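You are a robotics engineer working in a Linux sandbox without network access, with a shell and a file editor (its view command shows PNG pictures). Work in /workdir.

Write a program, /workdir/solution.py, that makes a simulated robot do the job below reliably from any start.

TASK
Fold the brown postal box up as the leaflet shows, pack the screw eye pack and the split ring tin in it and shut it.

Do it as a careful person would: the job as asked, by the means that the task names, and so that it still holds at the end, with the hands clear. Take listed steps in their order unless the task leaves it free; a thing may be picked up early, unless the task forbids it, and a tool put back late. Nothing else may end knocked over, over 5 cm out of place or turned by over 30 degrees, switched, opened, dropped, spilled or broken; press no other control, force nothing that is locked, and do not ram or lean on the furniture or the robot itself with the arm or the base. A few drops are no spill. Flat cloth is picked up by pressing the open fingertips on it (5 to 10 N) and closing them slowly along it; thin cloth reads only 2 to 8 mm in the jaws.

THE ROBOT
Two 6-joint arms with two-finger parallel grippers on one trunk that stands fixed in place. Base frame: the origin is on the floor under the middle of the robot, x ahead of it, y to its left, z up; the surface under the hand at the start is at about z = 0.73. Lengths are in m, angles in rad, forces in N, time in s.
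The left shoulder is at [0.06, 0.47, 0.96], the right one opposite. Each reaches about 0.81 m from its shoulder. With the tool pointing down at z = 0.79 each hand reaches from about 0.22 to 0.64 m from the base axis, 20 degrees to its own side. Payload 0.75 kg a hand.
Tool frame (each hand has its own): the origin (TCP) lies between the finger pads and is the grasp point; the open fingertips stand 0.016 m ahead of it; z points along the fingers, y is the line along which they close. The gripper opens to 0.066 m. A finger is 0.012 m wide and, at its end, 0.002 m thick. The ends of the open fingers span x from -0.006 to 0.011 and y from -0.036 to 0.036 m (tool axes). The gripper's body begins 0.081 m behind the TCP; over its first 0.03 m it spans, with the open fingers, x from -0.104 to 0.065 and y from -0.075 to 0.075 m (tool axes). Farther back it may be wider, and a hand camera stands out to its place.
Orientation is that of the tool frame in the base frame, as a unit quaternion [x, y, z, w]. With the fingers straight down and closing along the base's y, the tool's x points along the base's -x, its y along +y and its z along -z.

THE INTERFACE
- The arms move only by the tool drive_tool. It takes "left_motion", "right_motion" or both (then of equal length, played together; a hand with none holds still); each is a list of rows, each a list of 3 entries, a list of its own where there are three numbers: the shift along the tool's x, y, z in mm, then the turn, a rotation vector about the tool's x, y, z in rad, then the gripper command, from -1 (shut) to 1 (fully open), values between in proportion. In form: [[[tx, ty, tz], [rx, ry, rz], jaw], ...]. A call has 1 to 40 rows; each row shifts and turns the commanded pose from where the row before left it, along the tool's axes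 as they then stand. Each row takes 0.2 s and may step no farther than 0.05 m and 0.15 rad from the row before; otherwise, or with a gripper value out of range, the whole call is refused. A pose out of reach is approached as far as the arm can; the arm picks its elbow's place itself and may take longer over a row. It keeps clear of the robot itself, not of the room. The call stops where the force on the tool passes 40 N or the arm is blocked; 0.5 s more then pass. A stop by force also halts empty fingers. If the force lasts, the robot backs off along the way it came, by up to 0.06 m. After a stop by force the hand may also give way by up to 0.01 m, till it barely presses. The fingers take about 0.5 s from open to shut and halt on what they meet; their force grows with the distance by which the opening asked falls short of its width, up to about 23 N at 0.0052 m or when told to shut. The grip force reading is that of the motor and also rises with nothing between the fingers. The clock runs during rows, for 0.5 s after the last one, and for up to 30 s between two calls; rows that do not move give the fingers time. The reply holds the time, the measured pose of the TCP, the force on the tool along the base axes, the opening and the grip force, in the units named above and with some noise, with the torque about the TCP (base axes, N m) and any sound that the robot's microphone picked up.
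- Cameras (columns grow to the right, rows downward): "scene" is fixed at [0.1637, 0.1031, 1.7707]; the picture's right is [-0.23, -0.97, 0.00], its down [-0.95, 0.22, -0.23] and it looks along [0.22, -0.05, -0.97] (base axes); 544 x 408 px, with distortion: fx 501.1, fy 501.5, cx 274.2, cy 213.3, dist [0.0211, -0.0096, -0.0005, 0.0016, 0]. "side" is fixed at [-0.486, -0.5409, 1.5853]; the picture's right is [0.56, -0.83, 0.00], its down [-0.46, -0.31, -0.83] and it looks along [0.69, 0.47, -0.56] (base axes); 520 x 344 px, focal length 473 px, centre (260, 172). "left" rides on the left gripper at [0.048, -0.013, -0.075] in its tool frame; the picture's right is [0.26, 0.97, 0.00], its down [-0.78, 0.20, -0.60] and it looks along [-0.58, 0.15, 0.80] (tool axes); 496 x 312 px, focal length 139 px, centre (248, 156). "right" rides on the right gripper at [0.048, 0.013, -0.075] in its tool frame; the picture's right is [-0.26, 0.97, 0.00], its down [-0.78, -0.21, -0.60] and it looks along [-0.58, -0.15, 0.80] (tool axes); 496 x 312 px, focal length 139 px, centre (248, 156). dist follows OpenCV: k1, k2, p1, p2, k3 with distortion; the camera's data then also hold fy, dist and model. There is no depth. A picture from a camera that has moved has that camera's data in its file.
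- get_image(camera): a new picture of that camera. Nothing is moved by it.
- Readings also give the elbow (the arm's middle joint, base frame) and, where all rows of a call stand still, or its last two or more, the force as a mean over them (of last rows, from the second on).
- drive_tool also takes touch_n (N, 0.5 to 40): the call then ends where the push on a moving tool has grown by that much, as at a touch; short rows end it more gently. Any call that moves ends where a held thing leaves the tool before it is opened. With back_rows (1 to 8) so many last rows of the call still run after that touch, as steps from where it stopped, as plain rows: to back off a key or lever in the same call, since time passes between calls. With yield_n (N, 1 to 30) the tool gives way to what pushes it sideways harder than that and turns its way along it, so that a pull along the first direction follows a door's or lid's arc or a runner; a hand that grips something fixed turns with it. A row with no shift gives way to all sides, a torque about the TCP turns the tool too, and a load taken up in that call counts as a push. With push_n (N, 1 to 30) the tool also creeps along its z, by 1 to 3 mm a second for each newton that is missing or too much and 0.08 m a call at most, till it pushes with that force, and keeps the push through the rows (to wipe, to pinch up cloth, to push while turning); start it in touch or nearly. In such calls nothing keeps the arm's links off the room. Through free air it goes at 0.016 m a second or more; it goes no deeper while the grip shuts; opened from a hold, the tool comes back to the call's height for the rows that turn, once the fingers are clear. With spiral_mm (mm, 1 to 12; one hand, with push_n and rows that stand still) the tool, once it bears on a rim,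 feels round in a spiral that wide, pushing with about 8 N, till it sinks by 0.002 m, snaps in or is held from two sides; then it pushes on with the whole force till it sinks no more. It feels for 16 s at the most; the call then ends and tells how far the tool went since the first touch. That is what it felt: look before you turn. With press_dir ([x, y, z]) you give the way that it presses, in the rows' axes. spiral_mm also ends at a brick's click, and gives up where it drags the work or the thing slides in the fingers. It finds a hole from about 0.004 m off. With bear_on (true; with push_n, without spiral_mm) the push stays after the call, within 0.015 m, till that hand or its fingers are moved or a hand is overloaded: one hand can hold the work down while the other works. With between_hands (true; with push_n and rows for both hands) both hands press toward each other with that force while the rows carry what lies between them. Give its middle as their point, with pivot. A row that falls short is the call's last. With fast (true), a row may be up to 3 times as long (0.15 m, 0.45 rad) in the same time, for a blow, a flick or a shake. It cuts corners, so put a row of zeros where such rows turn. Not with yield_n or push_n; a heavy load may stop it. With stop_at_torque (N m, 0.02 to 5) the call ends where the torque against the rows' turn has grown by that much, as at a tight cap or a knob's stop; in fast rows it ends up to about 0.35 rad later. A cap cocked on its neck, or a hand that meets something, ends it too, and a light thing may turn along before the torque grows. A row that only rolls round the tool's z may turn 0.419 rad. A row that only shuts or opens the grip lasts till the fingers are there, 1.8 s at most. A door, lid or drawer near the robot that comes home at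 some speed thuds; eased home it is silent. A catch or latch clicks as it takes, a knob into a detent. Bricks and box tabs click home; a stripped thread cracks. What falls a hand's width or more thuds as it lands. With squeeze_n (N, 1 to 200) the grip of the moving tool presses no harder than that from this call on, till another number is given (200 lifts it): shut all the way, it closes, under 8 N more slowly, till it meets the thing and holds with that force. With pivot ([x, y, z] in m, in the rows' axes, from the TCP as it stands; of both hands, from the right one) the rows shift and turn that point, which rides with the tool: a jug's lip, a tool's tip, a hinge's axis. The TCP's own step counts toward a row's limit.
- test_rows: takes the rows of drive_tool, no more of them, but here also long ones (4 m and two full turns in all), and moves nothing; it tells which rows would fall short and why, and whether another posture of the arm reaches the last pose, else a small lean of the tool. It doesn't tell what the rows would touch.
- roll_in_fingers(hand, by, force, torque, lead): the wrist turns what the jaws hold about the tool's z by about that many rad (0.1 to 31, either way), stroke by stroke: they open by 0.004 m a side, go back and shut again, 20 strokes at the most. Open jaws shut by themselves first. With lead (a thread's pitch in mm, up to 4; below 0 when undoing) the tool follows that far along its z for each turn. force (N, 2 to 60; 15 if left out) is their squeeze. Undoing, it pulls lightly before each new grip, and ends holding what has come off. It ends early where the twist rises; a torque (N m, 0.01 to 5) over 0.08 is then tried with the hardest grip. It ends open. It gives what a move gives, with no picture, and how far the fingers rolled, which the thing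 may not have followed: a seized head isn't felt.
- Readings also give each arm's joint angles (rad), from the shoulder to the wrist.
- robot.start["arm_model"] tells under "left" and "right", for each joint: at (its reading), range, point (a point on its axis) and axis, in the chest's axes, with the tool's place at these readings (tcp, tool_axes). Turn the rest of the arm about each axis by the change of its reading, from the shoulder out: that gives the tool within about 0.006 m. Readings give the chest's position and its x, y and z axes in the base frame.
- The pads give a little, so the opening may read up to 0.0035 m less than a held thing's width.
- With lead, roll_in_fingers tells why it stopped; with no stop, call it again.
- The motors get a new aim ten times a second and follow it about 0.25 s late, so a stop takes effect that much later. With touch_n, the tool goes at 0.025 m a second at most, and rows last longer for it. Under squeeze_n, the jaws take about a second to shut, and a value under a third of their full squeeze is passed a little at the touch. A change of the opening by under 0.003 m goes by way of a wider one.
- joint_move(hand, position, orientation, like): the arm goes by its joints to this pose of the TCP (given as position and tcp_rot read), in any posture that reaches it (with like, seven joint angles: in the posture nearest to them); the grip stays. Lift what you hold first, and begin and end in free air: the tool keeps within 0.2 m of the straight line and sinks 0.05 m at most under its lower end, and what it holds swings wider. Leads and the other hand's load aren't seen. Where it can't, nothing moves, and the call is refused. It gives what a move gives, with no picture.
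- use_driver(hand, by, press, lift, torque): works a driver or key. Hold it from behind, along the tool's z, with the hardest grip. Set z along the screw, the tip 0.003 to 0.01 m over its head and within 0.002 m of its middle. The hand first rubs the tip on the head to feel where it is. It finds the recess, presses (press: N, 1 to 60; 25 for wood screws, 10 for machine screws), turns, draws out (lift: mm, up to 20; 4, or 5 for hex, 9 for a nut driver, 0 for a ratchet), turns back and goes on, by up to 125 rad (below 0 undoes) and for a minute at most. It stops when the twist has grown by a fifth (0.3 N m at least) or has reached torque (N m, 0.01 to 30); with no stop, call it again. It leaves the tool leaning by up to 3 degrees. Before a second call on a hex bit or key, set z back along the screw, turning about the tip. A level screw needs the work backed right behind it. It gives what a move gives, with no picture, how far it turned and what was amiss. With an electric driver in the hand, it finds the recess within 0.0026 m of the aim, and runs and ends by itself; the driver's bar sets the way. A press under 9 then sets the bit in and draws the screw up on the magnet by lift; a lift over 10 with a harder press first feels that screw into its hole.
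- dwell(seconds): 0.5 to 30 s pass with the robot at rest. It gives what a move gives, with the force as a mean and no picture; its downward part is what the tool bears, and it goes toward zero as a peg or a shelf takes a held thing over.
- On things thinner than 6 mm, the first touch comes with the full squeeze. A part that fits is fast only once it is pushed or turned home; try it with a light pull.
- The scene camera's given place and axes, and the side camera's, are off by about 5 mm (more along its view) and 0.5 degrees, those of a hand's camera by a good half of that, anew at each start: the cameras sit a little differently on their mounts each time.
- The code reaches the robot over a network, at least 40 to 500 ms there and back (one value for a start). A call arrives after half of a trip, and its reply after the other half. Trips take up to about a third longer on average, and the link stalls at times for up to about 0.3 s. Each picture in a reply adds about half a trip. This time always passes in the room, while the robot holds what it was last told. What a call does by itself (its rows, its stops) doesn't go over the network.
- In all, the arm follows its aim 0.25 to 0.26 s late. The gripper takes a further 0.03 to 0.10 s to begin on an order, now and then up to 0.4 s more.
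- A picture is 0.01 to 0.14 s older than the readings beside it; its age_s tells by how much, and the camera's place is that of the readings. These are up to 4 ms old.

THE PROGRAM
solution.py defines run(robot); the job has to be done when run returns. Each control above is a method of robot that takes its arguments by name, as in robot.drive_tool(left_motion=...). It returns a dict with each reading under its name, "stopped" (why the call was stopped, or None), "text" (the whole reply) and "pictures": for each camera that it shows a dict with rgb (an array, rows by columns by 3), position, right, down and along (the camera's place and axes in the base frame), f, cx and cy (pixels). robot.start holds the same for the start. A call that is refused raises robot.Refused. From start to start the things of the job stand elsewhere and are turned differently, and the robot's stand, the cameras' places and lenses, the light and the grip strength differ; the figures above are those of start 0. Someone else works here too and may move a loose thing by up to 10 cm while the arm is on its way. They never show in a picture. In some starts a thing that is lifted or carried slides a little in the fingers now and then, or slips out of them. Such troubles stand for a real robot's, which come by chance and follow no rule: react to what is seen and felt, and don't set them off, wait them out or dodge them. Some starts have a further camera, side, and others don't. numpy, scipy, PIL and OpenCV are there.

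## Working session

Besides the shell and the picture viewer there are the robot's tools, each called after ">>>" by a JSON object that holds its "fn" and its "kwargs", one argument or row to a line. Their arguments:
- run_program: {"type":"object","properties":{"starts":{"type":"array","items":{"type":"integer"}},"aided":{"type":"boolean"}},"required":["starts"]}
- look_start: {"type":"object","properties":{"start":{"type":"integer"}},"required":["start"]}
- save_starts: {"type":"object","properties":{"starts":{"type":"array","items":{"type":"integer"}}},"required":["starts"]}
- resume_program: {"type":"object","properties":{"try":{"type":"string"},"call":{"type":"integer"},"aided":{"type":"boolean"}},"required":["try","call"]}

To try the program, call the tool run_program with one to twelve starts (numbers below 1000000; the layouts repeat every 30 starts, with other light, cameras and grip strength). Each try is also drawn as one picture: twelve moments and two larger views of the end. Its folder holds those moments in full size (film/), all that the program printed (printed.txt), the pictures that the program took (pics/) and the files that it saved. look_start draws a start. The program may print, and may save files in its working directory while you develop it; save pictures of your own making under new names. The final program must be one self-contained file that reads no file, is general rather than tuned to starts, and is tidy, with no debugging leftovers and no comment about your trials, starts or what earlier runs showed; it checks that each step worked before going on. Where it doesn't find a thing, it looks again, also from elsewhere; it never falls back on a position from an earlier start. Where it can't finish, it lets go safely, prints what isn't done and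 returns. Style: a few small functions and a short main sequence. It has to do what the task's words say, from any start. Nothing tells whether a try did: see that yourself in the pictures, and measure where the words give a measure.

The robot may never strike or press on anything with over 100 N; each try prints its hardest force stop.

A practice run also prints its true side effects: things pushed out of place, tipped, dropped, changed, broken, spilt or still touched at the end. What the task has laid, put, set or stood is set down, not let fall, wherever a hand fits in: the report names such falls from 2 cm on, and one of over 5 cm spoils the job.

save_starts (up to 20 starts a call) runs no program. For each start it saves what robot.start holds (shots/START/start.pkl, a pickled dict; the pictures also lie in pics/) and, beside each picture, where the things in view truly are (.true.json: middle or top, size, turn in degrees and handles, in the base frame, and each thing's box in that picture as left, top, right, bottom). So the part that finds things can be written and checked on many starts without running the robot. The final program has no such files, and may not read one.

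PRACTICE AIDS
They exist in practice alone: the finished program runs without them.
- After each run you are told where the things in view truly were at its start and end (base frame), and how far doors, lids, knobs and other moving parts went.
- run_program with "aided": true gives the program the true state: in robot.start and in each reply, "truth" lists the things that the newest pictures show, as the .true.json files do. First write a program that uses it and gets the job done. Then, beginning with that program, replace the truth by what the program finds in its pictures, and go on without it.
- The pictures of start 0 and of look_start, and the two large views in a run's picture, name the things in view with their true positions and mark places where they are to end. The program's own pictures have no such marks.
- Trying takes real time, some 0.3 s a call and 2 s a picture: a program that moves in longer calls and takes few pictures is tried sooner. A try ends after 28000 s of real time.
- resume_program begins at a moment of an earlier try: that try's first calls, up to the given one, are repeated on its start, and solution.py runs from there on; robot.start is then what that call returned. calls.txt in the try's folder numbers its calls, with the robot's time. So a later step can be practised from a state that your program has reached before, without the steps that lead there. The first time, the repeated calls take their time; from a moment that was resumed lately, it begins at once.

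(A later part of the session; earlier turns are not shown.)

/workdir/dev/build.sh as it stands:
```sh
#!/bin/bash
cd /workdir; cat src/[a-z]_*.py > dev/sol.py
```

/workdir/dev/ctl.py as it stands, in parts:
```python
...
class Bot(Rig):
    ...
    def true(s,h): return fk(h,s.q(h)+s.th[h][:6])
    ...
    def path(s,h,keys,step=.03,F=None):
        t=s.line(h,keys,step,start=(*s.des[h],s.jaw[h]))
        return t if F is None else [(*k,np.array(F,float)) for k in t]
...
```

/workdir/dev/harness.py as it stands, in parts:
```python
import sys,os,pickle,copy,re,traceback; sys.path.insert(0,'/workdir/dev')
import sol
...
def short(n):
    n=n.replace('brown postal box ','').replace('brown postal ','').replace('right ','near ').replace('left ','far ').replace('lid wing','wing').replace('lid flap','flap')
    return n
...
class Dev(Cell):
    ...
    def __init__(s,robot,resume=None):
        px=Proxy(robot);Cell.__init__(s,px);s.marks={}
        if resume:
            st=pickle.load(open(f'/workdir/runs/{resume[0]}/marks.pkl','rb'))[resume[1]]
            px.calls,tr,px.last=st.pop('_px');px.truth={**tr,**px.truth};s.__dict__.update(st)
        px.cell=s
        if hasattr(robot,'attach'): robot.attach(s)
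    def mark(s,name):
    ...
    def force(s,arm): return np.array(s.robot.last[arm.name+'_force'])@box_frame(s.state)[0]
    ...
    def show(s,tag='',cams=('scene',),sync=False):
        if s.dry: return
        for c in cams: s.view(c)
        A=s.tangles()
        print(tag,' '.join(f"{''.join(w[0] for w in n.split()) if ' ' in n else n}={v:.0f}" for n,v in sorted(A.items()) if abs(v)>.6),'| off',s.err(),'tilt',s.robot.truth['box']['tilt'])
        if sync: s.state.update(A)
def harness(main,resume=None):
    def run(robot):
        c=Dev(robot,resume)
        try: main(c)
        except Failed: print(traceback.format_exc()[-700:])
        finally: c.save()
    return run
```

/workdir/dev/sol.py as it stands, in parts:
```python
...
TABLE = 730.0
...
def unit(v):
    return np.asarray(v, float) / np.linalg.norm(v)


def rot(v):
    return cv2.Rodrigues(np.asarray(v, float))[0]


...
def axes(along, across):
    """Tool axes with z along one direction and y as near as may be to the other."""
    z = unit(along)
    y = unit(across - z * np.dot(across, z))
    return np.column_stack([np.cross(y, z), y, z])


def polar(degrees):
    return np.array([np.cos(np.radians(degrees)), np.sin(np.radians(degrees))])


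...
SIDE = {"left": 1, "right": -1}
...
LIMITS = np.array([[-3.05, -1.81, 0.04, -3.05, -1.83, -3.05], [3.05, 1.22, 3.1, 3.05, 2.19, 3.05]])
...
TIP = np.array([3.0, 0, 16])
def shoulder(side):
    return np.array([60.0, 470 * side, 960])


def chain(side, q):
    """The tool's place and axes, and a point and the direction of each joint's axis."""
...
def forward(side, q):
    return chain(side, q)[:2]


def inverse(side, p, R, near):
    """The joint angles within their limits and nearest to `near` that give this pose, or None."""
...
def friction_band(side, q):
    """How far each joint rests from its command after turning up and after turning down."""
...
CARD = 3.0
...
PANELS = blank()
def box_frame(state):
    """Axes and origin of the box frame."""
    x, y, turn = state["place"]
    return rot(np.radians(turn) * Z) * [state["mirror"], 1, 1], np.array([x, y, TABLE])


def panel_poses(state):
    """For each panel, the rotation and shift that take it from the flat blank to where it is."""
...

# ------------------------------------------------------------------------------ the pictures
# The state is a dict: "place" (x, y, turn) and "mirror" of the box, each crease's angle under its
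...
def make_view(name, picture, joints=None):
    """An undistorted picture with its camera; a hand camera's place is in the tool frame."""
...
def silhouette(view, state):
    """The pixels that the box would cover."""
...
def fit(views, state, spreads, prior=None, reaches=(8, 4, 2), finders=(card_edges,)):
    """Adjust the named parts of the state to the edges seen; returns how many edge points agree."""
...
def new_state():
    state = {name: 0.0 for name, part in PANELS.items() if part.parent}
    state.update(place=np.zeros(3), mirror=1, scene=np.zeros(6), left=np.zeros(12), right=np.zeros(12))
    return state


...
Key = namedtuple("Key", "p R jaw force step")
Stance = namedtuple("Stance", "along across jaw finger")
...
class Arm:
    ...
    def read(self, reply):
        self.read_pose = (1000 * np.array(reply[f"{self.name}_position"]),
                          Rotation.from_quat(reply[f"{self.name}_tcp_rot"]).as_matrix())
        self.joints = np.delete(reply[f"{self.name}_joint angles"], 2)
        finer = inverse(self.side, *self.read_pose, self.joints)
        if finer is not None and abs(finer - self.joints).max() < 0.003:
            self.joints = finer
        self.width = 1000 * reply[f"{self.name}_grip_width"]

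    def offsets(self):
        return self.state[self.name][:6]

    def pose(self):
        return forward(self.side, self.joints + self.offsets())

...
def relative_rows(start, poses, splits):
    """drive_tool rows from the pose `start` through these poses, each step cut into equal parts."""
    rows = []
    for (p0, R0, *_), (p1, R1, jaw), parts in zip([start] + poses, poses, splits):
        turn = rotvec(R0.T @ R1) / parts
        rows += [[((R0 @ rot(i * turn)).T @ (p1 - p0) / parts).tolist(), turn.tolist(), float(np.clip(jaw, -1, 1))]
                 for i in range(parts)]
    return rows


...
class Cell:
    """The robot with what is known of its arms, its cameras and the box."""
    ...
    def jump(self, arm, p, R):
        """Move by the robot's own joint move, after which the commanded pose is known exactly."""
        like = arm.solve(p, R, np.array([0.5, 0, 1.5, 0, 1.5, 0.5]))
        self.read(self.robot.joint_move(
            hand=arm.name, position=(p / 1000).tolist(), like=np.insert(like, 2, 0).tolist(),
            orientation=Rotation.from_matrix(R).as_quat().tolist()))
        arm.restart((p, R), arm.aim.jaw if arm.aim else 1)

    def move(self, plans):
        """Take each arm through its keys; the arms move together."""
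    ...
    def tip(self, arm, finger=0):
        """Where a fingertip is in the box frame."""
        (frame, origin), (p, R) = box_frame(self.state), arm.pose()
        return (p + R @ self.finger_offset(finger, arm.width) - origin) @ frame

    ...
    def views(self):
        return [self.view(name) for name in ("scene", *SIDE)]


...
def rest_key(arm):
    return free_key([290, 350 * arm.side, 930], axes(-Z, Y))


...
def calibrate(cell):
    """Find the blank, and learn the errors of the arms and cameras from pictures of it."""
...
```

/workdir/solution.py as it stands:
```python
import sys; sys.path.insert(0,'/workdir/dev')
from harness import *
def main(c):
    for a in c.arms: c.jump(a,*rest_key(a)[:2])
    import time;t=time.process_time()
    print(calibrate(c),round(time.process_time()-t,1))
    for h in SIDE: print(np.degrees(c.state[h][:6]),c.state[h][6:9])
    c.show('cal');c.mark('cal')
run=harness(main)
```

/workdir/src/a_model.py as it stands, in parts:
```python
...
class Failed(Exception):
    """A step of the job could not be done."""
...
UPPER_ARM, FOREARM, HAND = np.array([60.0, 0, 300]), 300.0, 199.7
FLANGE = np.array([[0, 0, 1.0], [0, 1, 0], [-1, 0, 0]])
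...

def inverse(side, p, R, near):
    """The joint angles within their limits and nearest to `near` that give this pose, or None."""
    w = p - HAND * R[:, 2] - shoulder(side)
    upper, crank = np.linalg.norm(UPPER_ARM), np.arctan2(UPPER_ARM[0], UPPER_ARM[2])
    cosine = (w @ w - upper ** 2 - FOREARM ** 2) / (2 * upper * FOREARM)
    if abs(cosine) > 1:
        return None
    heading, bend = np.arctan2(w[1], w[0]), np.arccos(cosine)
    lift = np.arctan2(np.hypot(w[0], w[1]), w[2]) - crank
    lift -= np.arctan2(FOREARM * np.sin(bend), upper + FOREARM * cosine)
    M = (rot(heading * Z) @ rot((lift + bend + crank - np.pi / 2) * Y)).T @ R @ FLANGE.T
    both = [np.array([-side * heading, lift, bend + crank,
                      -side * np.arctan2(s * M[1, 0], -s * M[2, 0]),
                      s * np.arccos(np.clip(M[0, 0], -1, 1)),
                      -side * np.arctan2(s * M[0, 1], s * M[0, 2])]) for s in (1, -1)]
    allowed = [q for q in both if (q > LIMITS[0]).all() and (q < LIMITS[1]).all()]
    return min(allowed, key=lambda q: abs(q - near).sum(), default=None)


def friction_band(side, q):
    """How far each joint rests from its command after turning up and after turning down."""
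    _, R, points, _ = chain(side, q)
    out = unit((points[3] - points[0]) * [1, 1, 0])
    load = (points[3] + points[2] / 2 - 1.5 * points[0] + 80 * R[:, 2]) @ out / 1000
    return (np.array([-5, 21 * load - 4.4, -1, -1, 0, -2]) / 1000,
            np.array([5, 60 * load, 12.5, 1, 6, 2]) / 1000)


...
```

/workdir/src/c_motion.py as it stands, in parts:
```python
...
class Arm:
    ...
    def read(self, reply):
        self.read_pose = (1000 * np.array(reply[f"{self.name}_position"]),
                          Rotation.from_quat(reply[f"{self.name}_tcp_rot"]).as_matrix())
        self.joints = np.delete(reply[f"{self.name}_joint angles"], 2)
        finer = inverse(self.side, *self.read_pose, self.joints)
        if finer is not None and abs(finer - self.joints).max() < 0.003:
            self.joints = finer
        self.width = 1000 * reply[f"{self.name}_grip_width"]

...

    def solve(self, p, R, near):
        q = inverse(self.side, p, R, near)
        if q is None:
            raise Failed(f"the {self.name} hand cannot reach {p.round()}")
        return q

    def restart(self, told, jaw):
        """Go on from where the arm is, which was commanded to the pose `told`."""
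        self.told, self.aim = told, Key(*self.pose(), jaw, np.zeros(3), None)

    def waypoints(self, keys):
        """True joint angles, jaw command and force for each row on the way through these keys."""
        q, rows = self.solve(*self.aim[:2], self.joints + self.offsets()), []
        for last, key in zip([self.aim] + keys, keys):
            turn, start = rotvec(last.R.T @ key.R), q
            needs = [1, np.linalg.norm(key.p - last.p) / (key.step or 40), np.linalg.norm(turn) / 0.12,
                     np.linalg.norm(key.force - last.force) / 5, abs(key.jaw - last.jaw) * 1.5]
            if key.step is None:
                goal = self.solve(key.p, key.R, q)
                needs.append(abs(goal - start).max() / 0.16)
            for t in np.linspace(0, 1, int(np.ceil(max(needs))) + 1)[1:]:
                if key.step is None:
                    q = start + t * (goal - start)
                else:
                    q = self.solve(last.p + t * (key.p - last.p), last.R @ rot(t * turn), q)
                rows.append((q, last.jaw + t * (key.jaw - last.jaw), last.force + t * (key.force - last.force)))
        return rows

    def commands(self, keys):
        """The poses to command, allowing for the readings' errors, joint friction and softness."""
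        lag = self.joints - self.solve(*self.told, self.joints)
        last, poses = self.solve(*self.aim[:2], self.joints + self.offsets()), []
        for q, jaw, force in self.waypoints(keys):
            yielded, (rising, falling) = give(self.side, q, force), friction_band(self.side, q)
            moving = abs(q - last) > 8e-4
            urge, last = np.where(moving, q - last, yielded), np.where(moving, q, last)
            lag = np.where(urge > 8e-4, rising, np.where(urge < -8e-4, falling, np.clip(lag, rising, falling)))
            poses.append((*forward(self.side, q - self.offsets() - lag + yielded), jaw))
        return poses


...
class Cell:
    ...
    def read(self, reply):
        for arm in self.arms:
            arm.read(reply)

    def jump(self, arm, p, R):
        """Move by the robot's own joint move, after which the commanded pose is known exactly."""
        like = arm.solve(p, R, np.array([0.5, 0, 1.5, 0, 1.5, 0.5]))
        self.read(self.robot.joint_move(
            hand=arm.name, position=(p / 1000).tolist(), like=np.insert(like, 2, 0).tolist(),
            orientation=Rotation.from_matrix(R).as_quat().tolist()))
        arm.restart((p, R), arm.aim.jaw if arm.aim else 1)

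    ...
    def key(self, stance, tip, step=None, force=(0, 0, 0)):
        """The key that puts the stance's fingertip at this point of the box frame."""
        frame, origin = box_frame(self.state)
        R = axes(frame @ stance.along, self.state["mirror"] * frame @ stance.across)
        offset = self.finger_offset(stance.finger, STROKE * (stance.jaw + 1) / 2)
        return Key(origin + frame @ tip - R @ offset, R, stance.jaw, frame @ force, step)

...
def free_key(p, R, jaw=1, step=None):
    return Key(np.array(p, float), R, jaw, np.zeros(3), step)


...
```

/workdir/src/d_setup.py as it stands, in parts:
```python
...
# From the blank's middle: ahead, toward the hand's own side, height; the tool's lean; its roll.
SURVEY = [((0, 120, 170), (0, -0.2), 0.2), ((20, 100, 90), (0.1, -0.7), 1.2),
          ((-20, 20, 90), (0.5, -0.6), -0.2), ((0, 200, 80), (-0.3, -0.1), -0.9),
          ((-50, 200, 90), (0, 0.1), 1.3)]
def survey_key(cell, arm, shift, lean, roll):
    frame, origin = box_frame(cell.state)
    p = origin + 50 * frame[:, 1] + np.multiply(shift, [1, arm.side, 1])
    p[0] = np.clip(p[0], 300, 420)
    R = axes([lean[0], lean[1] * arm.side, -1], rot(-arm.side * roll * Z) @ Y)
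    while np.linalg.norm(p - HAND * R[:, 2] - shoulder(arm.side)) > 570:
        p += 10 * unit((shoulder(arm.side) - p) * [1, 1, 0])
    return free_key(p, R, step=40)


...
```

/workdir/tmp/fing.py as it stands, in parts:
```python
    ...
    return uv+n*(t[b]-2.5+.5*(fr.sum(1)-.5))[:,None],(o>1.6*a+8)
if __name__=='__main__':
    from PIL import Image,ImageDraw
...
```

```bash
cd /workdir; sed -i "s/if hasattr(robot,'attach'): robot.attach(s)/if s.dry: robot.attach(s)/" dev/harness.py
cat > dev/dry.py <<'EOF'
# kinematics-only stand-in for the robot: catches unreachable poses, typos and clashes before a real try
import sys,os; sys.path.insert(0,'/workdir/dev'); os.system('/workdir/dev/build.sh')
import harness,pickle,json,traceback
from sol import *
from scipy.spatial import cKDTree
def boxpts(x0,x1,y0,y1,z0,z1,d=8):
    g=np.stack(np.meshgrid(*[np.linspace(a,b,max(2,int((b-a)/d)+1)) for a,b in((x0,x1),(y0,y1),(z0,z1))]),-1).reshape(-1,3)
    return g[(np.isclose(g,[x0,y0,z0])|np.isclose(g,[x1,y1,z1])).any(1)]
BODY=np.vstack([boxpts(-22,22,-80,80,-108,-75),boxpts(25,65,-25,25,-100,-72),boxpts(-105,-60,-22,22,-127,-85),boxpts(-60,30,-30,30,-200,-108)])
def fingers(w):
    P=[]
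    for z,x0,x1,t in [(z,*[np.interp(z,[-75,-50,-35,16],v) for v in([-25,-25,-19,-2],[28,28,19,8],[24,24,21,2])]) for z in np.arange(-74,17,5.)]:
        for s in(1,-1): P+=[[x,s*(w/2+y),z] for x,y in[(x,0) for x in np.linspace(x0,x1,5)]+[(x,t) for x in np.linspace(x0*.5,x1,4)]]
    return np.array(P)
def surface(state):
    out={}
    for n,(R,t) in panel_poses(state).items():
        r=PANELS[n].rim;c=r.mean(0);out[n]=np.vstack([c+(r-c)*k+[0,0,1.5] for k in np.arange(.1,1.01,.1)])@R.T+t
    return out
class Dry:
    Refused=RuntimeError
    def __init__(s,start):
        s.start=pickle.load(open(f'/workdir/shots/{start}/start.pkl','rb'));s.t=0;s.pics=s.start['pictures'];s.warn={};s.told=None
        tr=json.load(open(f'/workdir/shots/{start}/pics/000_scene.true.json'));s.tr=tr if isinstance(tr,list) else tr.get('things',tr)
        b=[t for t in s.tr if t['name']=='brown postal box'][0];s.true=new_state();s.true['place']=np.r_[np.array(b['centre'][:2])*1000,b['yaw']];s.start['truth']=s.tr
    def attach(s,c):
        s.c=c;s.q={a.name:a.joints if a.joints is not None else np.delete(s.start[a.name+'_joint angles'],2) for a in c.arms}
        s.told={a.name:a.told for a in c.arms};s.j={a.name:a.aim.jaw if a.aim else 1 for a in c.arms};s.cal=c.arms[0].told is not None
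    def reply(s):
        r=dict(stopped=None,text='',time=s.t,pictures={})
        for h in SIDE:
            p,R=forward(SIDE[h],s.q[h]);r.update({h+'_position':p/1000,h+'_tcp_rot':Rotation.from_matrix(R).as_quat(),h+'_joint angles':np.insert(s.q[h],2,0),h+'_grip_width':.033*(s.j[h]+1),h+'_force':[0,0,0],h+'_grasp_force':0})
        return r
    def note(s,kind,v,lim):
        if v<lim:
            fr=[f for f in traceback.extract_stack() if f.name not in('move','call','drive_tool','note','check','<module>','run')]
            k=('/'.join(f'{f.name}:{f.lineno}' for f in fr[-2:]),kind);s.warn[k]=min(s.warn.get(k,1e9),v)
    def check(s,moving,surf):
        P={}
        for a in s.c.arms:
            h=a.name;p,R,pts,_=chain(a.side,s.q[h]+a.offsets());f=fingers(33*(s.j[h]+1));L=np.vstack([BODY,f]);W=L@R.T+p
            arm=np.linspace(pts[2],pts[3],12);P[h]=(W,arm)
            if h not in moving: continue
            far=W[L[:,2]<-12]
            s.note(h+' table',far[:,2].min()-TABLE,6)
            s.note(h+' plate',np.maximum(W[:,0]-165,np.maximum(W[:,2]-835,800-W[:,2])).min(),8)
            s.note(h+' leaflet',(550+(W[:,2]-TABLE)*.6-W[:,0]).min(),0)
            s.note(h+' q5x100',100*abs(s.q[h][4]),22);s.note(h+' limit',100*min((s.q[h]-LIMITS[0]).min(),(LIMITS[1]-s.q[h]).min()),8)
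            for n,t in surf.items(): s.note(h+' '+n,t.query(far,distance_upper_bound=10)[0].min(),4)
        (A,a),(B,b)=P.values();tb=cKDTree(B)
        s.note('hands',min(tb.query(A,distance_upper_bound=40)[0].min(),tb.query(a)[0].min()-35,cKDTree(A).query(b)[0].min()-35),18)
    def drive_tool(s,**k):
        M={h:k[h+'_motion'] for h in SIDE if h+'_motion' in k};n=len(next(iter(M.values())));assert all(len(m)==n for m in M.values()) and 1<=n<=40
        surf={n:cKDTree(p) for n,p in surface(s.c.state).items() if p[:,2].max()>TABLE+8}
        for i in range(n):
            for h,m in M.items():
                t,v,j=m[i];assert np.linalg.norm(t)<=50 and np.linalg.norm(v)<=.15 and abs(j)<=1,(t,v,j)
                p,R=s.told[h];s.told[h]=(p+R@t,R@rot(v));s.j[h]=j;q=inverse(SIDE[h],*s.told[h],s.q[h])
                if q is None: s.note(h+' UNREACHABLE',0,1);continue
                s.note(h+' jointjump',-100*abs(q-s.q[h]).max(),-35)
                s.q[h]=q+np.clip(s.q[h]-q,*friction_band(SIDE[h],q))
            s.check(M,surf)
        s.t+=.9+.2*n;return s.reply()
    def joint_move(s,hand,position,orientation,like=None):
        s.told[hand]=(1000*np.array(position),Rotation.from_quat(orientation).as_matrix());s.q[hand]=inverse(SIDE[hand],*s.told[hand],np.delete(like,2));s.t+=3;return s.reply()
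    def dwell(s,seconds): s.t+=seconds;return s.reply()
    def get_image(s,camera):
        pic=dict(s.pics[camera]);pic.pop('dist',None);st=s.c.state if s.cal else s.true
        m=silhouette(make_view(camera,pic,s.q.get(camera)),st)[...,None];s.t+=.5
        pic['rgb']=cv2.GaussianBlur(m*np.float32([170,130,90])+(1-m)*np.float32([70,110,95]),(0,0),.8)
        return dict(pictures={camera:pic},text='')
if __name__=='__main__':
    d=Dry(int(sys.argv[1]) if len(sys.argv)>1 else 21);harness.Dev.dry=True
    old=harness.Dev.mark
    def mark(s,n): d.cal=True
    harness.Dev.mark=mark;harness.Dev.save=lambda s:None
    os.makedirs('/tmp/dry',exist_ok=True);os.chdir('/tmp/dry')
    import runpy,io,contextlib
    b=io.StringIO();g=runpy.run_path('/workdir/solution.py')
    try:
        with contextlib.redirect_stdout(b): g['run'](d)
        print('dry ok',round(d.t),'s')
        if 'Failed' in b.getvalue() or len(sys.argv)>2: print(b.getvalue()[-1500:])
    except Exception: print(b.getvalue()[-400:]);print(traceback.format_exc()[-1100:])
    by={}
    for (w,k),v in d.warn.items(): by.setdefault(w,[]).append(f'{k} {v:.0f}')
    for w,v in by.items(): print(' ',w,'; '.join(v))
EOF
python3 dev/dry.py 21 v; python3 dev/dry.py 14 v
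```

```text
dry ok 52 s
2206 9.6
[ 0.2 -0.   0.2  0.1 -0.1  0.2] [-0.6 -0.5 -0.1]
[ 0.1 -0.1  0.3  0.1 -0.1  0.1] [-0.5 -0.  -0.2]

  main:6/calibrate:617 left q5x100 10; left jointjump -64; right q5x100 11; right jointjump -59
dry ok 51 s
2245 8.3
[ 0.   0.1  0.1  0.1 -0.   0.1] [-0.4 -0.  -0.5]
[ 0.2  0.2 -0.2  0.  -0.   0. ] [-0.6  0.2 -0.1]

  main:6/calibrate:617 left q5x100 6; left jointjump -89; right q5x100 3; right jointjump -303
```

```bash
cd /workdir; cat > tmp/q.py <<'EOF'
import sys; sys.path.insert(0,'/workdir/dev')
from sol import *
np.set_printoptions(precision=2,suppress=True,linewidth=200)
# q5 as a function of outward lean and reach (left arm, tip at table)
for r in (300,400,450,500,550,600,650,700):
    row=[]
    for lean in (-15,0,15,25,35,45,55):
        u=unit([.6,-.8,0]);z=u*np.sin(np.radians(lean))-Z*np.cos(np.radians(lean));R=axes(z,np.cross(Z,u))
        p=shoulder(1)*[1,1,0]+u*r+Z*(TABLE+10)-R@TIP;q=inverse(1,p,R,np.array([.5,0,1.5,0,1.5,0]))
        row.append('  -  ' if q is None else f'{q[4]:5.2f}')
    print(r,*row)
EOF
python3 tmp/q.py
```

```text
300  0.85  0.49  0.09 -0.21 -0.56 -0.96 -1.38
400  1.09  0.71  0.30  0.01 -0.29 -0.62 -0.96
450  1.23  0.83  0.41  0.13 -0.17 -0.49 -0.81
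500  1.41  0.96  0.54  0.24 -0.05 -0.36 -0.66
550   -    1.14  0.67  0.37  0.07 -0.23 -0.53
600   -     -    0.84  0.52  0.21 -0.09 -0.39
650   -     -     -    0.71  0.37  0.06 -0.24
700   -     -     -     -    0.59  0.24 -0.07
```

```bash
cd /workdir; python3 - <<'EOF'
import re
p='src/a_model.py';s=open(p).read()
a=s.index('def inverse');b=s.index('def friction_band')
s=s[:a]+'''def inverse(side, p, R):
    """The joint angles that give this pose, with the elbow up and the wrist bent down."""
    w = p - HAND * R[:, 2] - shoulder(side)
    upper, crank = np.linalg.norm(UPPER_ARM), np.arctan2(UPPER_ARM[0], UPPER_ARM[2])
    cosine = (w @ w - upper ** 2 - FOREARM ** 2) / (2 * upper * FOREARM)
    if abs(cosine) > 1:
        raise Failed(f"a hand cannot reach {p.round()}")
    heading, bend = np.arctan2(w[1], w[0]), np.arccos(cosine)
    lift = np.arctan2(np.hypot(w[0], w[1]), w[2]) - crank
    lift -= np.arctan2(FOREARM * np.sin(bend), upper + FOREARM * cosine)
    M = (rot(heading * Z) @ rot((lift + bend + crank - np.pi / 2) * Y)).T @ R @ FLANGE.T
    q = np.array([-side * heading, lift, bend + crank, -side * np.arctan2(M[1, 0], -M[2, 0]),
                  np.arccos(np.clip(M[0, 0], -1, 1)), -side * np.arctan2(M[0, 1], M[0, 2])])
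    if (q < LIMITS[0]).any() or (q > LIMITS[1]).any():
        raise Failed(f"a hand cannot take its pose at {p.round()}")
    return q


'''+s[b:]
open(p,'w').write(s)
p='src/c_motion.py';s=open(p).read()
s=s.replace('''        finer = inverse(self.side, *self.read_pose, self.joints)
        if finer is not None and abs(finer - self.joints).max() < 0.003:
            self.joints = finer
''','')
a=s.index('    def solve');b=s.index('    def restart');s=s[:a]+s[b:]
s=s.replace('self.solve(*self.aim[:2], self.joints + self.offsets())','inverse(self.side, *self.aim[:2])')
s=s.replace('self.solve(key.p, key.R, q)','inverse(self.side, key.p, key.R)').replace('self.solve(last.p + t * (key.p - last.p), last.R @ rot(t * turn), q)','inverse(self.side, last.p + t * (key.p - last.p), last.R @ rot(t * turn))')
s=s.replace('self.solve(*self.told, self.joints)','inverse(self.side, *self.told)').replace('arm.solve(p, R, np.array([0.5, 0, 1.5, 0, 1.5, 0.5]))','inverse(arm.side, p, R)')
open(p,'w').write(s)
p='src/d_setup.py';s=open(p).read()
s=s.replace('(0.5, -0.6), -0.2','(0.6, -0.05), -0.2').replace('(0.1, -0.7), 1.2','(-0.05, -0.7), 1.2').replace('return free_key(p, R, step=40)','return free_key(p, R)')
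open(p,'w').write(s)
p='dev/dry.py';s=open(p).read()
s=s.replace(""";q=inverse(SIDE[h],*s.told[h],s.q[h])
                if q is None: s.note""","""
                try: q=inverse(SIDE[h],*s.told[h])
                except Failed: s.note""").replace(",*s.told[hand],np.delete(like,2))",",*s.told[hand])")
open(p,'w').write(s)
EOF
python3 - <<'EOF'
import pickle
st=pickle.load(open('/workdir/shots/3/start.pkl','rb'));print(st['left_joint angles'],st['left_position'],st['left_tcp_rot'],st['left_grip_width'])
EOF
python3 dev/dry.py 21; python3 dev/dry.py 14; python3 dev/dry.py 2
```

```text
[0.951, 0.504, 0.0, 1.161, 0.0, 1.499, 0.946] [0.3455, 0.0699, 0.9656] [0.003, 1.0, 0.01, -0.006] 0.066
dry ok 56 s
dry ok 56 s
dry ok 55 s
```

```bash
cd /workdir; cat > src/e_drag.py <<'EOF'
def reaching(arm, tip, across=Y):
    """Tool axes for this fingertip place: upright, or leaning as far as the reach calls for."""
    out = (tip - shoulder(arm.side)) * [1, 1, 0]
    lean = np.clip((np.linalg.norm(out) - 480) / 6, 0, 33)
    return axes(polar(lean) @ [-Z, unit(out)], across)


def tip_key(arm, tip, step=None, force=(0, 0, 0)):
    R = reaching(arm, tip)
    return Key(tip - R @ TIP, R, -1, np.array(force, float), step)


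def on_blank(state, place, points):
    frame, origin = box_frame({**state, "place": place})
    return origin + points @ frame.T


def drag_points(cell, arm, goal, lengthwise):
    """The point of the blank that this hand reaches best at both ends of a drag."""
    points = np.array([(x, y, CARD) for x in (-60, 0, 60) for y in lengthwise])
    best = np.array([370, 170 * arm.side, TABLE])
    costs = [np.linalg.norm((on_blank(cell.state, place, points) - best) * [2, 1, 0], axis=1)
             for place in (cell.state["place"], goal)]
    return points[np.max(costs, 0).argmin()]


def drag(cell, goal, press=8, pull=0.4):
    """Slide the blank to a place under two fingertips."""
    start, plans = cell.state["place"], {}
    change = goal - start
    change[2] = (change[2] + 180) % 360 - 180
    count = int(max(np.linalg.norm(change[:2]) + 4 * abs(change[2]), 30) / 10)
    places = [start + t * change for t in np.linspace(0, 1, count + 1)]
    for arm, lengthwise in ((cell.front, range(-170, -50, 20)), (cell.back, range(130, 285, 20))):
        point = drag_points(cell, arm, goal, lengthwise)
        plans[arm] = [on_blank(cell.state, place, point) for place in places]
    cell.move({arm: [tip_key(arm, tips[0] + 50 * Z), tip_key(arm, tips[0] + 10 * Z, 20)]
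               for arm, tips in plans.items()})
    cell.move({arm: [tip_key(arm, tips[0], 4), tip_key(arm, tips[0], 4, -press * Z)]
               + [tip_key(arm, tip, 50, press * (pull * unit(tip - last) - Z)) for last, tip in zip(tips, tips[1:])]
               for arm, tips in plans.items()})
    print('tips', [(arm.pose()[0] + arm.pose()[1] @ TIP - tips[-1]).round() for arm, tips in plans.items()], [cell.force(a) for a in plans])
    cell.move({arm: [tip_key(arm, tips[-1], 4), tip_key(arm, tips[-1] + 90 * Z, 25)] for arm, tips in plans.items()})
    cell.state["place"] = places[-1]


EOF
cat > solution.py <<'EOF'
import sys; sys.path.insert(0,'/workdir/dev')
from harness import *
def main(c):
    for a in c.arms: c.jump(a,*rest_key(a)[:2])
    print(calibrate(c))
    for h in SIDE: print(np.degrees(c.state[h][:6]),c.state[h][6:9])
    c.show('cal');c.mark('cal')
    goal=np.array([375,50*c.state['mirror'],90+90*c.state['mirror']],float)
    for i in range(2):
        drag(c,goal);c.show('drag')
        V=c.views();print(fit(V,c.state,{'place':[30,30,10]},reaches=(20,12,6,3,2)),c.state['place']);c.show('fit',())
    c.mark('drag')
run=harness(main)
EOF
python3 dev/dry.py 21; python3 dev/dry.py 14; python3 dev/dry.py 2
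```

```text
dry ok 72 s
dry ok 76 s
dry ok 73 s
```

>>> {"fn": "run_program", "kwargs": {
  "starts": [21,14],
  "aided": true
}}

```text
start 21: the program ran to its end; ended at 67 s after 40 calls; force stops 0; side effects: none; picture: runs/023_start21/film.png
truly, at the start (base frame, m): brown postal box middle [0.38, 0.053, 0.731], turned -175.0 degrees; screw eye pack middle [0.415, 0.415, 0.738], turned 89.0 degrees; brown postal box inside top [0.38, 0.051, 0.733], turned -175.0 degrees; split ring tin middle [0.426, -0.306, 0.738], turned 172.0 degrees; brown postal box inner wall middle [0.366, 0.214, 0.731], turned to -0.0 degrees (shut 90.0, open 0.0); brown postal box wall top middle [0.369, 0.181, 0.731], turned to -0.0 degrees (shut 90.0, open 0.0); brown postal box front wall middle [0.372, 0.149, 0.731], turned to -0.0 degrees (shut 90.0, open 0.0); brown postal box lid middle [0.396, -0.134, 0.731], turned to -0.0 degrees (shut 90.0, open 0.0); brown postal box back wall middle [0.388, -0.043, 0.731], turned to -0.0 degrees (shut 90.0, open 0.0); brown postal box right lid wing middle [0.283, -0.147, 0.731], turned to 0.0 degrees (shut 90.0, open 0.0); brown postal box right back ear middle [0.262, -0.051, 0.731], turned to 0.0 degrees (shut 90.0, open 0.0); brown postal box right front ear middle [0.246, 0.134, 0.731], turned to -0.0 degrees (shut 90.0, open 0.0); brown postal box left front ear middle [0.497, 0.156, 0.731], turned to -0.0 degrees (shut 90.0, open 0.0); brown postal box lid flap middle [0.404, -0.22, 0.731], turned to -0.0 degrees (shut 90.0, open 0.0); brown postal box right side middle [0.254, 0.042, 0.731], turned to -0.0 degrees (shut 90.0, open 0.0); brown postal box left lid wing middle [0.51, -0.127, 0.731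], turned to 0.0 degrees (shut 90.0, open 0.0)
truly, at the end (base frame, m): brown postal box middle [0.382, 0.053, 0.732], turned -178.0 degrees; screw eye pack middle [0.415, 0.415, 0.738], turned 89.0 degrees; brown postal box inside top [0.382, 0.052, 0.733], turned -178.0 degrees; split ring tin middle [0.426, -0.306, 0.738], turned 172.0 degrees; brown postal box wall top middle [0.377, 0.182, 0.732], turned to -0.1 degrees (shut 90.0, open 0.0); brown postal box lid middle [0.39, -0.134, 0.732], turned to 0.0 degrees (shut 90.0, open 0.0); brown postal box inner wall middle [0.376, 0.215, 0.732], turned to 0.2 degrees (shut 90.0, open 0.0); brown postal box front wall middle [0.378, 0.15, 0.732], turned to -0.1 degrees (shut 90.0, open 0.0); brown postal box lid flap middle [0.393, -0.22, 0.732], turned to 0.1 degrees (shut 90.0, open 0.0); brown postal box right lid wing middle [0.276, -0.142, 0.732], turned to 0.1 degrees (shut 90.0, open 0.0); brown postal box back wall middle [0.386, -0.043, 0.731], turned to 0.0 degrees (shut 90.0, open 0.0); brown postal box left lid wing middle [0.503, -0.132, 0.732], turned to 0.1 degrees (shut 90.0, open 0.0); brown postal box left front ear middle [0.504, 0.151, 0.732], turned to -0.0 degrees (shut 90.0, open 0.0); brown postal box right front ear middle [0.253, 0.141, 0.732], turned to 0.0 degrees (shut 90.0, open 0.0); brown postal box right back ear middle [0.26, -0.044, 0.732], turned to 0.0 degrees (shut 90.0, open 0.0); brown postal box left back ear middle [0.512, -0.034, 0.732], turned to 0.0 degrees (shut 90.0, open 0.0)
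truly, parts that move: brown postal box inner wall turns from 90 (shut) to 0 (open) degrees: -0 at the start, -0 to 0.2 on the way, 0.2 at the end; brown postal box wall top turns from 90 (shut) to 0 (open) degrees: -0 at the start, -0.1 to -0 on the way, -0.1 at the end; brown postal box front wall turns from 90 (shut) to 0 (open) degrees: -0 at the start, -0.1 to -0 on the way, -0.1 at the end; brown postal box lid turns from 90 (shut) to 0 (open) degrees: -0 at the start, -0 to -0 on the way, 0 at the end; brown postal box back wall turns from 90 (shut) to 0 (open) degrees: -0 at the start, -0 to -0 on the way, 0 at the end; brown postal box right lid wing turns from 90 (shut) to 0 (open) degrees: 0 at the start, 0 to 0.1 on the way, 0.1 at the end; brown postal box right back ear turns from 90 (shut) to 0 (open) degrees: 0 at the start, 0 to 0 on the way, 0 at the end; brown postal box right front ear turns from 90 (shut) to 0 (open) degrees: -0 at the start, -0 to -0 on the way, 0 at the end
2168
[-0.3 -0.9  1.1  4.5 -1.5  0.8] [-2.9  1.   4.2]
[-0.7 -0.5  1.1  0.4  2.   0.5] [-4.  -1.5  1.6]
cal  | off [-5.6 -5.   0.6] tilt 0
MARK cal 26 t 51
tips [array([-2., -2.,  1.]), array([ 1., -2., -1.])] [array([11.6, -5.5, 13.9]), array([-10.3,  -4.4,   1.1])]
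drag  | off [-8. -3.  3.] tilt 0
360 [377.8  47.7 182.1]
fit  | off [-5.4 -5.1  0.9] tilt 0
tips [array([-2., -3.,  1.]), array([ 1., -1., -1.])] [array([ 4.4,  2.4, 16.1]), array([-11.4,  -3.6,   0.2])]
drag  | off [-7. -3.  2.] tilt 0
338 [376.9  48.  181.7]
fit  | off [-5.2 -4.9  0.3] tilt 0
MARK drag 40 t 66

start 14: the program ran to its end; ended at 86 s after 40 calls; force stops 0; side effects: none; picture: runs/023_start14/film.png
truly, at the start (base frame, m): brown postal box middle [0.314, -0.06, 0.731], turned -30.0 degrees; screw eye pack middle [0.464, 0.271, 0.738], turned -25.0 degrees; brown postal box inside top [0.315, -0.059, 0.733], turned -30.0 degrees; split ring tin middle [0.422, -0.434, 0.738], turned 95.0 degrees; brown postal box right front ear middle [0.376, -0.204, 0.731], turned to -0.0 degrees (shut 90.0, open 0.0); brown postal box right side middle [0.423, -0.124, 0.731], turned to -0.0 degrees (shut 90.0, open 0.0); brown postal box inner wall middle [0.233, -0.199, 0.731], turned to 0.0 degrees (shut 90.0, open 0.0); brown postal box wall top middle [0.249, -0.171, 0.731], turned to 0.0 degrees (shut 90.0, open 0.0); brown postal box front wall middle [0.266, -0.143, 0.731], turned to -0.0 degrees (shut 90.0, open 0.0); brown postal box left back ear middle [0.253, 0.084, 0.731], turned to 0.0 degrees (shut 90.0, open 0.0); brown postal box left side middle [0.206, 0.004, 0.731], turned to -0.0 degrees (shut 90.0, open 0.0); brown postal box back wall middle [0.363, 0.023, 0.731], turned to -0.0 degrees (shut 90.0, open 0.0); brown postal box left lid wing middle [0.313, 0.162, 0.731], turned to 0.0 degrees (shut 90.0, open 0.0); brown postal box lid middle [0.409, 0.101, 0.731], turned to -0.0 degrees (shut 90.0, open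 0.0); brown postal box left front ear middle [0.159, -0.076, 0.731], turned to -0.0 degrees (shut 90.0, open 0.0); brown postal box right back ear middle [0.47, -0.044, 0.731], turned to 0.0 degrees (shut 90.0, open 0.0)
truly, at the end (base frame, m): brown postal box middle [0.375, -0.047, 0.732], turned -2.0 degrees; screw eye pack middle [0.464, 0.276, 0.738], turned -20.0 degrees; brown postal box inside top [0.375, -0.045, 0.733], turned -2.0 degrees; split ring tin middle [0.422, -0.434, 0.738], turned 95.0 degrees; brown postal box wall top middle [0.371, -0.176, 0.732], turned to -0.2 degrees (shut 90.0, open 0.0); brown postal box lid middle [0.38, 0.14, 0.731], turned to 0.0 degrees (shut 90.0, open 0.0); brown postal box inner wall middle [0.371, -0.208, 0.732], turned to 0.3 degrees (shut 90.0, open 0.0); brown postal box front wall middle [0.372, -0.143, 0.732], turned to -0.1 degrees (shut 90.0, open 0.0); brown postal box lid flap middle [0.382, 0.227, 0.732], turned to 0.2 degrees (shut 90.0, open 0.0); brown postal box left lid wing middle [0.266, 0.147, 0.732], turned to 0.1 degrees (shut 90.0, open 0.0); brown postal box back wall middle [0.377, 0.049, 0.732], turned to 0.0 degrees (shut 90.0, open 0.0); brown postal box right lid wing middle [0.493, 0.141, 0.732], turned to 0.1 degrees (shut 90.0, open 0.0); brown postal box right front ear middle [0.498, -0.143, 0.732], turned to 0.1 degrees (shut 90.0, open 0.0); brown postal box left front ear middle [0.246, -0.136, 0.732], turned to 0.1 degrees (shut 90.0, open 0.0); brown postal box left back ear middle [0.251, 0.049, 0.732], turned to 0.0 degrees (shut 90.0, open 0.0); brown postal box right back ear middle [0.503, 0.043, 0.732], turned to 0.0 degrees (shut 90.0, open 0.0)
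truly, parts that move: brown postal box right front ear turns from 90 (shut) to 0 (open) degrees: -0 at the start, -0 to 0.1 on the way, 0.1 at the end; brown postal box right side turns from 90 (shut) to 0 (open) degrees: -0 at the start, -0 to 0.1 on the way, 0.1 at the end; brown postal box inner wall turns from 90 (shut) to 0 (open) degrees: 0 at the start, 0 to 0.3 on the way, 0.3 at the end; brown postal box wall top turns from 90 (shut) to 0 (open) degrees: 0 at the start, -0.2 to 0.5 on the way, -0.2 at the end; brown postal box front wall turns from 90 (shut) to 0 (open) degrees: -0 at the start, -0.1 to -0 on the way, -0.1 at the end; brown postal box left back ear turns from 90 (shut) to 0 (open) degrees: 0 at the start, 0 to 0 on the way, 0 at the end; brown postal box left side turns from 90 (shut) to 0 (open) degrees: -0 at the start, -0 to -0 on the way, -0 at the end; brown postal box back wall turns from 90 (shut) to 0 (open) degrees: -0 at the start, -0.1 to -0 on the way, 0 at the end
2126
[-0.  -0.4  0.4  1.6 -2.1  0.7] [-1.2  1.1 -0.2]
[-0.3 -0.4 -0.1  1.4 -0.1 -4.1] [-1.6 -1.   2.6]
cal  | off [ 4.1 -1.2  0.6] tilt 0
MARK cal 26 t 60
tips [array([-4.,  3.,  2.]), array([2., 3., 1.])] [array([  6.5, -11.2,  16.9]), array([-9.1, -0.7,  1.4])]
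drag  | off [ 2.  6. -4.] tilt 0
353 [376.3 -45.1 355.5]
fit  | off [3.4 0.8 0.5] tilt 0
tips [array([-0.,  1.,  2.]), array([2., 2., 1.])] [array([11.3, -3.8, 13.2]), array([-10.8,  -2.8,   1.9])]
drag  | off [ 0.  3. -2.] tilt 0
356 [378.7 -47.6 358.4]
fit  | off [ 3.7  0.5 -0.4] tilt 0
MARK drag 40 t 83
```

```bash
cd /workdir; ls runs/018_start21 runs/019_start21; cat runs/018_start21/printed.txt; cat runs/019_start21/printed.txt | head -30; cat runs/018_start21/solution.py 2>/dev/null
```

```text
runs/018_start21:
calls.txt
film
film.png
log.pkl
pics
printed.txt
solution.py
states.pkl

runs/019_start21:
calls.txt
film
film.png
log.pkl
pics
printed.txt
solution.py
states.pkl
[19.7 19.8  6.5] [-3.7 -6.7  6.2]
dn [-163.1   -0.6    4.4] [ 8.8 -6.8  4.2] 
0 [-155.4   -1.4    4.4] [-10.7  -0.6  -2.9]  |1,1,0,t0
MARK push call 34 t 59.6
60 [-102.6    8.4   39.5] [-11.   10.2  -6.5] ls=10 |4,1,1,t0
MARK up call 38 t 62.4
rel [-141.6   -1.2   81.6] [-0.4 -0.8 -4.2] ls=10 |4,1,1,t0
later [-143.4   -1.1   85.2] [-0.2 -0.2 -3.7] ls=10 |4,1,1,t0
MARK rel call 42 t 70.2
[23.6 20.2  6.2] [ 6.6  5.8 20.1]
dn [-159.8    0.9    4.6] [-1.5  1.5  3.1] 
48 [-132.3   -1.5   39. ] [-14.7  10.2  -7.2] ls=48 |4,-0,1,t0
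60 [-126.3   -2.7   44.9] [-14.7   8.9  -6.2] ls=56 |4,-0,1,t0
rel [-146.6   -1.1   21.8] [12.9 -9.1  4.6] ls=26 |4,-0,1,t0
90 [-108.    -3.5   51.6] [-13.2   8.8  -4.4] ls=76 |4,-0,1,t0
rel [-134.2   -0.9   36.7] [11.2 -9.2  2.9] ls=46 |4,-0,1,t0
105 [-96.3  -3.   51.2] [-12.3   8.1  -2.5] ls=89 |4,-0,1,t0
rel [-122.1   -1.6   42.2] [11.  -8.5  2.6] ls=59 |4,-0,1,t0
120 [-85.4  -2.3  48.1] [-11.3   7.8  -2.9] ls=103 |4,-0,1,t0
rel [-110.9   -1.8   45. ] [10.  -9.   1.6] ls=72 |4,-0,1,t0
135 [-74.4  -2.2  41.9] [-11.1   6.8  -2.7] ls=120 |4,-0,1,t0
rel [-100.4   -1.5   46. ] [ 9.2 -8.4  2.5] ls=83 |4,-0,1,t0
later [-101.7   -1.9   45.8] [ 5.  -5.3  1. ] ls=82 |4,-0,1,t0
MARK rel call 70 t 111.8
import sys; sys.path.insert(0,'/workdir/dev')
from ctl import *
def run(robot):
    g=Bot(robot,('017_start21','hold'))
    try: main(g)
    finally: g.save()
def main(g):
    Rb=g.B()[0]
    z=[-.3,-.8,-1];y=[1,0,0]
    g.go(right=[g.at([20,20,6],z,y)]*2,F=[0,0,-24])
    print(g.tip('right'),g.force('right'))
    z=[.14,.6,-1];y=[-1,0,-.14];f=1
    A=lambda p,st=None:g.at(p,z,y,1,f,st)
    def st(t,look=True): print(t,g.tip('left',f),g.force('left'),g.ang() if look else '')
    g.hop(left=[A([-162,0,70])]);g.go(left=[A([-162,0,12]),A([-162,0,4],2)]);st('dn',0)
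    def arc(a,F,r=60.5,dn=0):
        c,s=np.cos(np.radians(a)),np.sin(np.radians(a))
        return (*A([-96.5-r*c,0,4+r*s]),Rb@[c*F,0,-s*F-dn])
    g.run({'left':[arc(0,F,dn=4) for F in (0,3,6,9,10,10)]});st(0)
    g.mark('push')
    g.run({'left':[arc(a,10) for a in np.arange(6,61,6)]});st(60)
    g.pic('left');g.pic('right')
    g.mark('up')
    g.run({'left':[arc(60,5),arc(60,0),arc(60,0,70),arc(60,0,90)]});st('rel')
    g.r=g.robot.dwell(seconds=5);g.calls+=1;st('later')
    g.mark('rel')
```

```bash
cd /workdir; sed -i "/print('tips'/d" src/e_drag.py
cat > src/f_fold.py <<'EOF'
# ------------------------------------------------------------------------------------ folding

def hold(cell, arm, stance, spot, force=20):
    """Press the card on the table with the shut fingers."""
    spot = np.array([*spot, CARD + 3])
    back = -unit(stance.along)
    cell.move({arm: [cell.key(stance, spot + 90 * back + 20 * Z), cell.key(stance, spot + 15 * Z, 25),
                     cell.key(stance, spot, 4), cell.key(stance, spot, 4, -force * Z)]})


def unhold(cell, arm, stance):
    spot = cell.tip(arm)
    cell.move({arm: [cell.key(stance, spot, 4), cell.key(stance, spot + 15 * Z, 10),
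                     cell.key(stance, spot - 90 * unit(stance.along) + 20 * Z, 30)]})


def on_arc(name, shift, radius, degrees):
    """A point that turns with a flap about its crease, `shift` along the crease."""
    part = PANELS[name]
    return part.hinge + shift * abs(np.cross(part.out, Z)) + radius * polar(degrees) @ [part.out, Z]


def edge_stance(name, lean, across, tilt):
    """Open fingers astride a flap, the outer one lower by `tilt`, leaning along the crease."""
    out = PANELS[name].out
    turn = rot(np.radians(-tilt) * np.cross(out, Z))
    return Stance(turn @ (lean * abs(np.cross(out, Z)) - Z), turn @ across, 1, np.sign(out @ across))


def flick(cell, arm, name, shift, length, lean, across, press=12, to=90, rate=12, follow=0.3):
    """Raise a flat flap by the friction of a fingertip on its edge, which leaves it a little bent."""
    out, stance = PANELS[name].out, edge_stance(name, lean, across, 8)
    edge = on_arc(name, shift, length + 1.5, 0) + 2.5 * Z
    cell.move({arm: [cell.key(stance, edge + 5 * out + 70 * Z), cell.key(stance, edge + 5 * out + 9 * Z, 25),
                     cell.key(stance, edge + 5 * out, 2)]})
    print('  down', cell.tip(arm, stance.finger) - edge, end=' ')
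    cell.move({arm: [cell.key(stance, edge, 2, -4 * Z)] + [cell.key(stance, edge, 2, -4 * Z - f * press * out)
                                                          for f in (0.3, 0.6, 0.9, 1, 1)]})
    print('push', cell.tip(arm, stance.finger) - edge, end=' ')
    keys = [cell.key(edge_stance(name, lean, across, 8 - follow * a), on_arc(name, shift, length + 1.5, a) + 2.5 * Z, 50,
                     -press * polar(a) @ [out, Z]) for a in np.arange(rate, to + 1, rate)]
    cell.move({arm: keys})
    print('end', cell.tip(arm, stance.finger) - on_arc(name, shift, 0, 0))
    cell.show(' top')
    cell.move({arm: [keys[-1]._replace(force=np.zeros(3)), cell.key(stance, on_arc(name, shift, length + 30, 70), 20)]})


EOF
cat > solution.py <<'EOF'
import sys; sys.path.insert(0,'/workdir/dev')
from harness import *
def main(c):
    F,B=c.front,c.back
    HB=Stance(np.array([-.3,-.8,-1]),X,-1,0);HF=Stance(np.array([-.1,.9,-1]),-X,-1,0)
    c.move({F:[rest_key(F)]})
    hold(c,B,HB,(20,30),24)
    flick(c,F,'far side',0,59,.6,-X);c.show('far')
    flick(c,F,'front wall',0,123,0,Y,press=6,to=80,rate=10);c.show('front')
    c.move({F:[rest_key(F)]});unhold(c,B,HB);c.move({B:[rest_key(B)]})
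    fit(c.views(),c.state,{'place':[10,10,3]});c.show('fit',())
    hold(c,F,HF,(0,150),24)
    flick(c,B,'flap',0,51,0,-Y,rate=12,follow=0,to=84);c.show('flap')
    flick(c,B,'far wing',205,51.4,-.5,X,rate=18,follow=0);c.show('farwing')
run=harness(main,('023_start21','drag'))
EOF
python3 dev/dry.py 21
```

```text
dry ok 79 s
  main:7/hold:671 right q5x100 13; right table -12
  main:8/flick:698 left leaflet -3
  main:8/flick:701 left leaflet -2
  main:10/unhold:677 right table -15; right q5x100 14
  main:12/hold:671 left table -23
```

```bash
cd /workdir; sed -i "s/    old=harness.Dev.mark/    import sol;sol.give=lambda *a:np.zeros(6)/" dev/dry.py; sed -i 's/np.array(\[-.3,-.8,-1\])/np.array([.05,-.8,-1])/' solution.py; python3 dev/dry.py 21
```

```text
dry ok 77 s
  main:8/flick:698 left leaflet -3
  main:8/flick:701 left leaflet -1
  main:8/flick:706 hands 4
  main:8/flick:709 hands 4
  main:9/flick:706 hands 2
  main:9/flick:709 hands 2
  main:13/flick:706 hands 4
  main:13/flick:709 hands 4
```

```bash
cd /workdir; cat > dev/plan.py <<'EOF'
# offline helpers to choose stances
import sys,itertools; sys.path.insert(0,'/workdir/dev')
from dry import *
np.set_printoptions(precision=2,suppress=True,linewidth=200)
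def cell(x=378,y=50,**ang):
    c=Cell(None);c.state['place']=np.array([x,y,180.]);c.state.update({k.replace('_',' '):v for k,v in ang.items()});return c
def cloud(arm,k,tipless=False):
    L=np.vstack([BODY,fingers(33*(k.jaw+1))])
    if tipless: L=L[L[:,2]<-12]
    return L@k.R.T+k.p
def standing(states,skip=()):
    P=[p for st in states for n,p in surface(st).items() if p[:,2].max()>TABLE+8 and n not in skip]
    return cKDTree(np.vstack(P)) if P else None
def margins(arm,k,other=None,walls=None):
    try: q=inverse(arm.side,k.p,k.R)
    except Failed: return None
    W=cloud(arm,k,True)
    m=dict(q5=q[4]*100-10,lim=100*min((q-LIMITS[0]).min(),(LIMITS[1]-q).min()),reach=605-np.linalg.norm(k.p-HAND*k.R[:,2]-shoulder(arm.side)),table=W[:,2].min()-TABLE+10,
       plate=np.maximum(W[:,0]-165,np.maximum(W[:,2]-835,800-W[:,2])).min()+10)
    if other is not None: m['hands']=other.query(W,distance_upper_bound=80)[0].min()
    if walls is not None: m['walls']=walls.query(W,distance_upper_bound=60)[0].min()*2+8
    return m
def fmt(m): return ' '.join(f'{k}={v:.0f}' for k,v in m.items() if v<60)
def best_hold(c,arm,others,spots,walls=None,n=4,jaw=-1):
    T=cKDTree(np.vstack(others));out=[];sg=-1 if arm is c.back else 1
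    for spot in spots:
        for lx,ly,roll in itertools.product(np.arange(-.9,.91,.3),np.arange(.3,1.31,.25),range(0,360,30)):
            st=Stance(np.array([lx,sg*ly,-1]),np.r_[polar(roll),0],jaw,0);m=margins(arm,c.key(st,np.r_[spot,5]),T,walls)
            if m: out.append((min(m.values()),spot,st.along,roll,m))
    out.sort(key=lambda o:-o[0])
    for o in out[:n]: print('   ',o[1],o[2],o[3],fmt(o[4]))
EOF
cat > tmp/p1.py <<'EOF'
import sys; sys.path.insert(0,'/workdir/dev')
from plan import *
c=cell();F,B=c.front,c.back
for across,lean in ((-X,.6),(X,.5)):
    ks=[c.key(edge_stance('far side',lean,across,8),on_arc('far side',0,60 if a<80 else 45,a)) for a in (0,45,90,135)]
    print(across,lean,[fmt(margins(F,k)) for k in ks])
    best_hold(c,B,[cloud(F,k) for k in ks],[(40,30)],standing([{**c.state,'far side':a} for a in (45,90,135)]))
EOF
time python3 tmp/p1.py
```

```text
[-1. -0. -0.] 0.6 ['lim=15 reach=42 table=29', 'lim=29 reach=58', 'lim=41', 'lim=46']
    (40, 30) [-0.   -0.55 -1.  ] 150 q5=38 lim=43 table=35 hands=37
    (40, 30) [-0.   -0.55 -1.  ] 210 q5=39 lim=43 table=35 hands=37
    (40, 30) [-0.   -0.55 -1.  ] 180 q5=38 lim=43 table=34 hands=35
    (40, 30) [-0.   -0.55 -1.  ] 30 q5=39 lim=43 table=33 hands=34
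[1. 0. 0.] 0.5 ['lim=14 reach=37 table=32', 'lim=28 reach=52', 'lim=40', 'lim=45']
    (40, 30) [-0.6 -0.3 -1. ] 150 q5=39 lim=43 table=32 plate=37 hands=35
    (40, 30) [-0.6 -0.3 -1. ] 180 q5=39 lim=38 table=31 plate=52 hands=44
    (40, 30) [-0.  -0.8 -1. ] 0 q5=32 lim=44 table=31 hands=31
    (40, 30) [-0.6 -0.3 -1. ] 0 q5=40 lim=42 table=30 plate=52 hands=34
real	0m2.171s
user	0m2.313s
sys	0m0.054s
```

```bash
cd /workdir; cat > solution.py <<'EOF'
import sys; sys.path.insert(0,'/workdir/dev')
from harness import *
def main(c):
    F,B=c.front,c.back
    HB=Stance(np.array([0,-.7,-1]),X,-1,0);HF=Stance(np.array([-.1,.9,-1]),-X,-1,0)
    c.move({F:[rest_key(F)]})
    hold(c,B,HB,(35,25),24)
    flick(c,F,'far side',0,59,.6,-X,follow=.15);c.show('far')
    flick(c,F,'front wall',0,123,0,Y,press=6,to=70,rate=10,follow=0);c.show('front')
    c.move({F:[rest_key(F)]});unhold(c,B,HB);c.move({B:[rest_key(B)]})
    fit(c.views(),c.state,{'place':[10,10,3]});c.show('fit',())
    hold(c,F,HF,(0,150),24)
    flick(c,B,'flap',0,51,0,-Y,rate=12,follow=0,to=72);c.show('flap')
    flick(c,B,'far wing',205,51.4,-.5,X,rate=18,follow=0);c.show('farwing')
run=harness(main,('023_start21','drag'))
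EOF
python3 dev/dry.py 21
```

```text
dry ok 75 s
  main:8/flick:698 left leaflet -3
  main:8/flick:701 left leaflet -1
  main:13/flick:706 hands 6
  main:13/flick:709 hands 6
```

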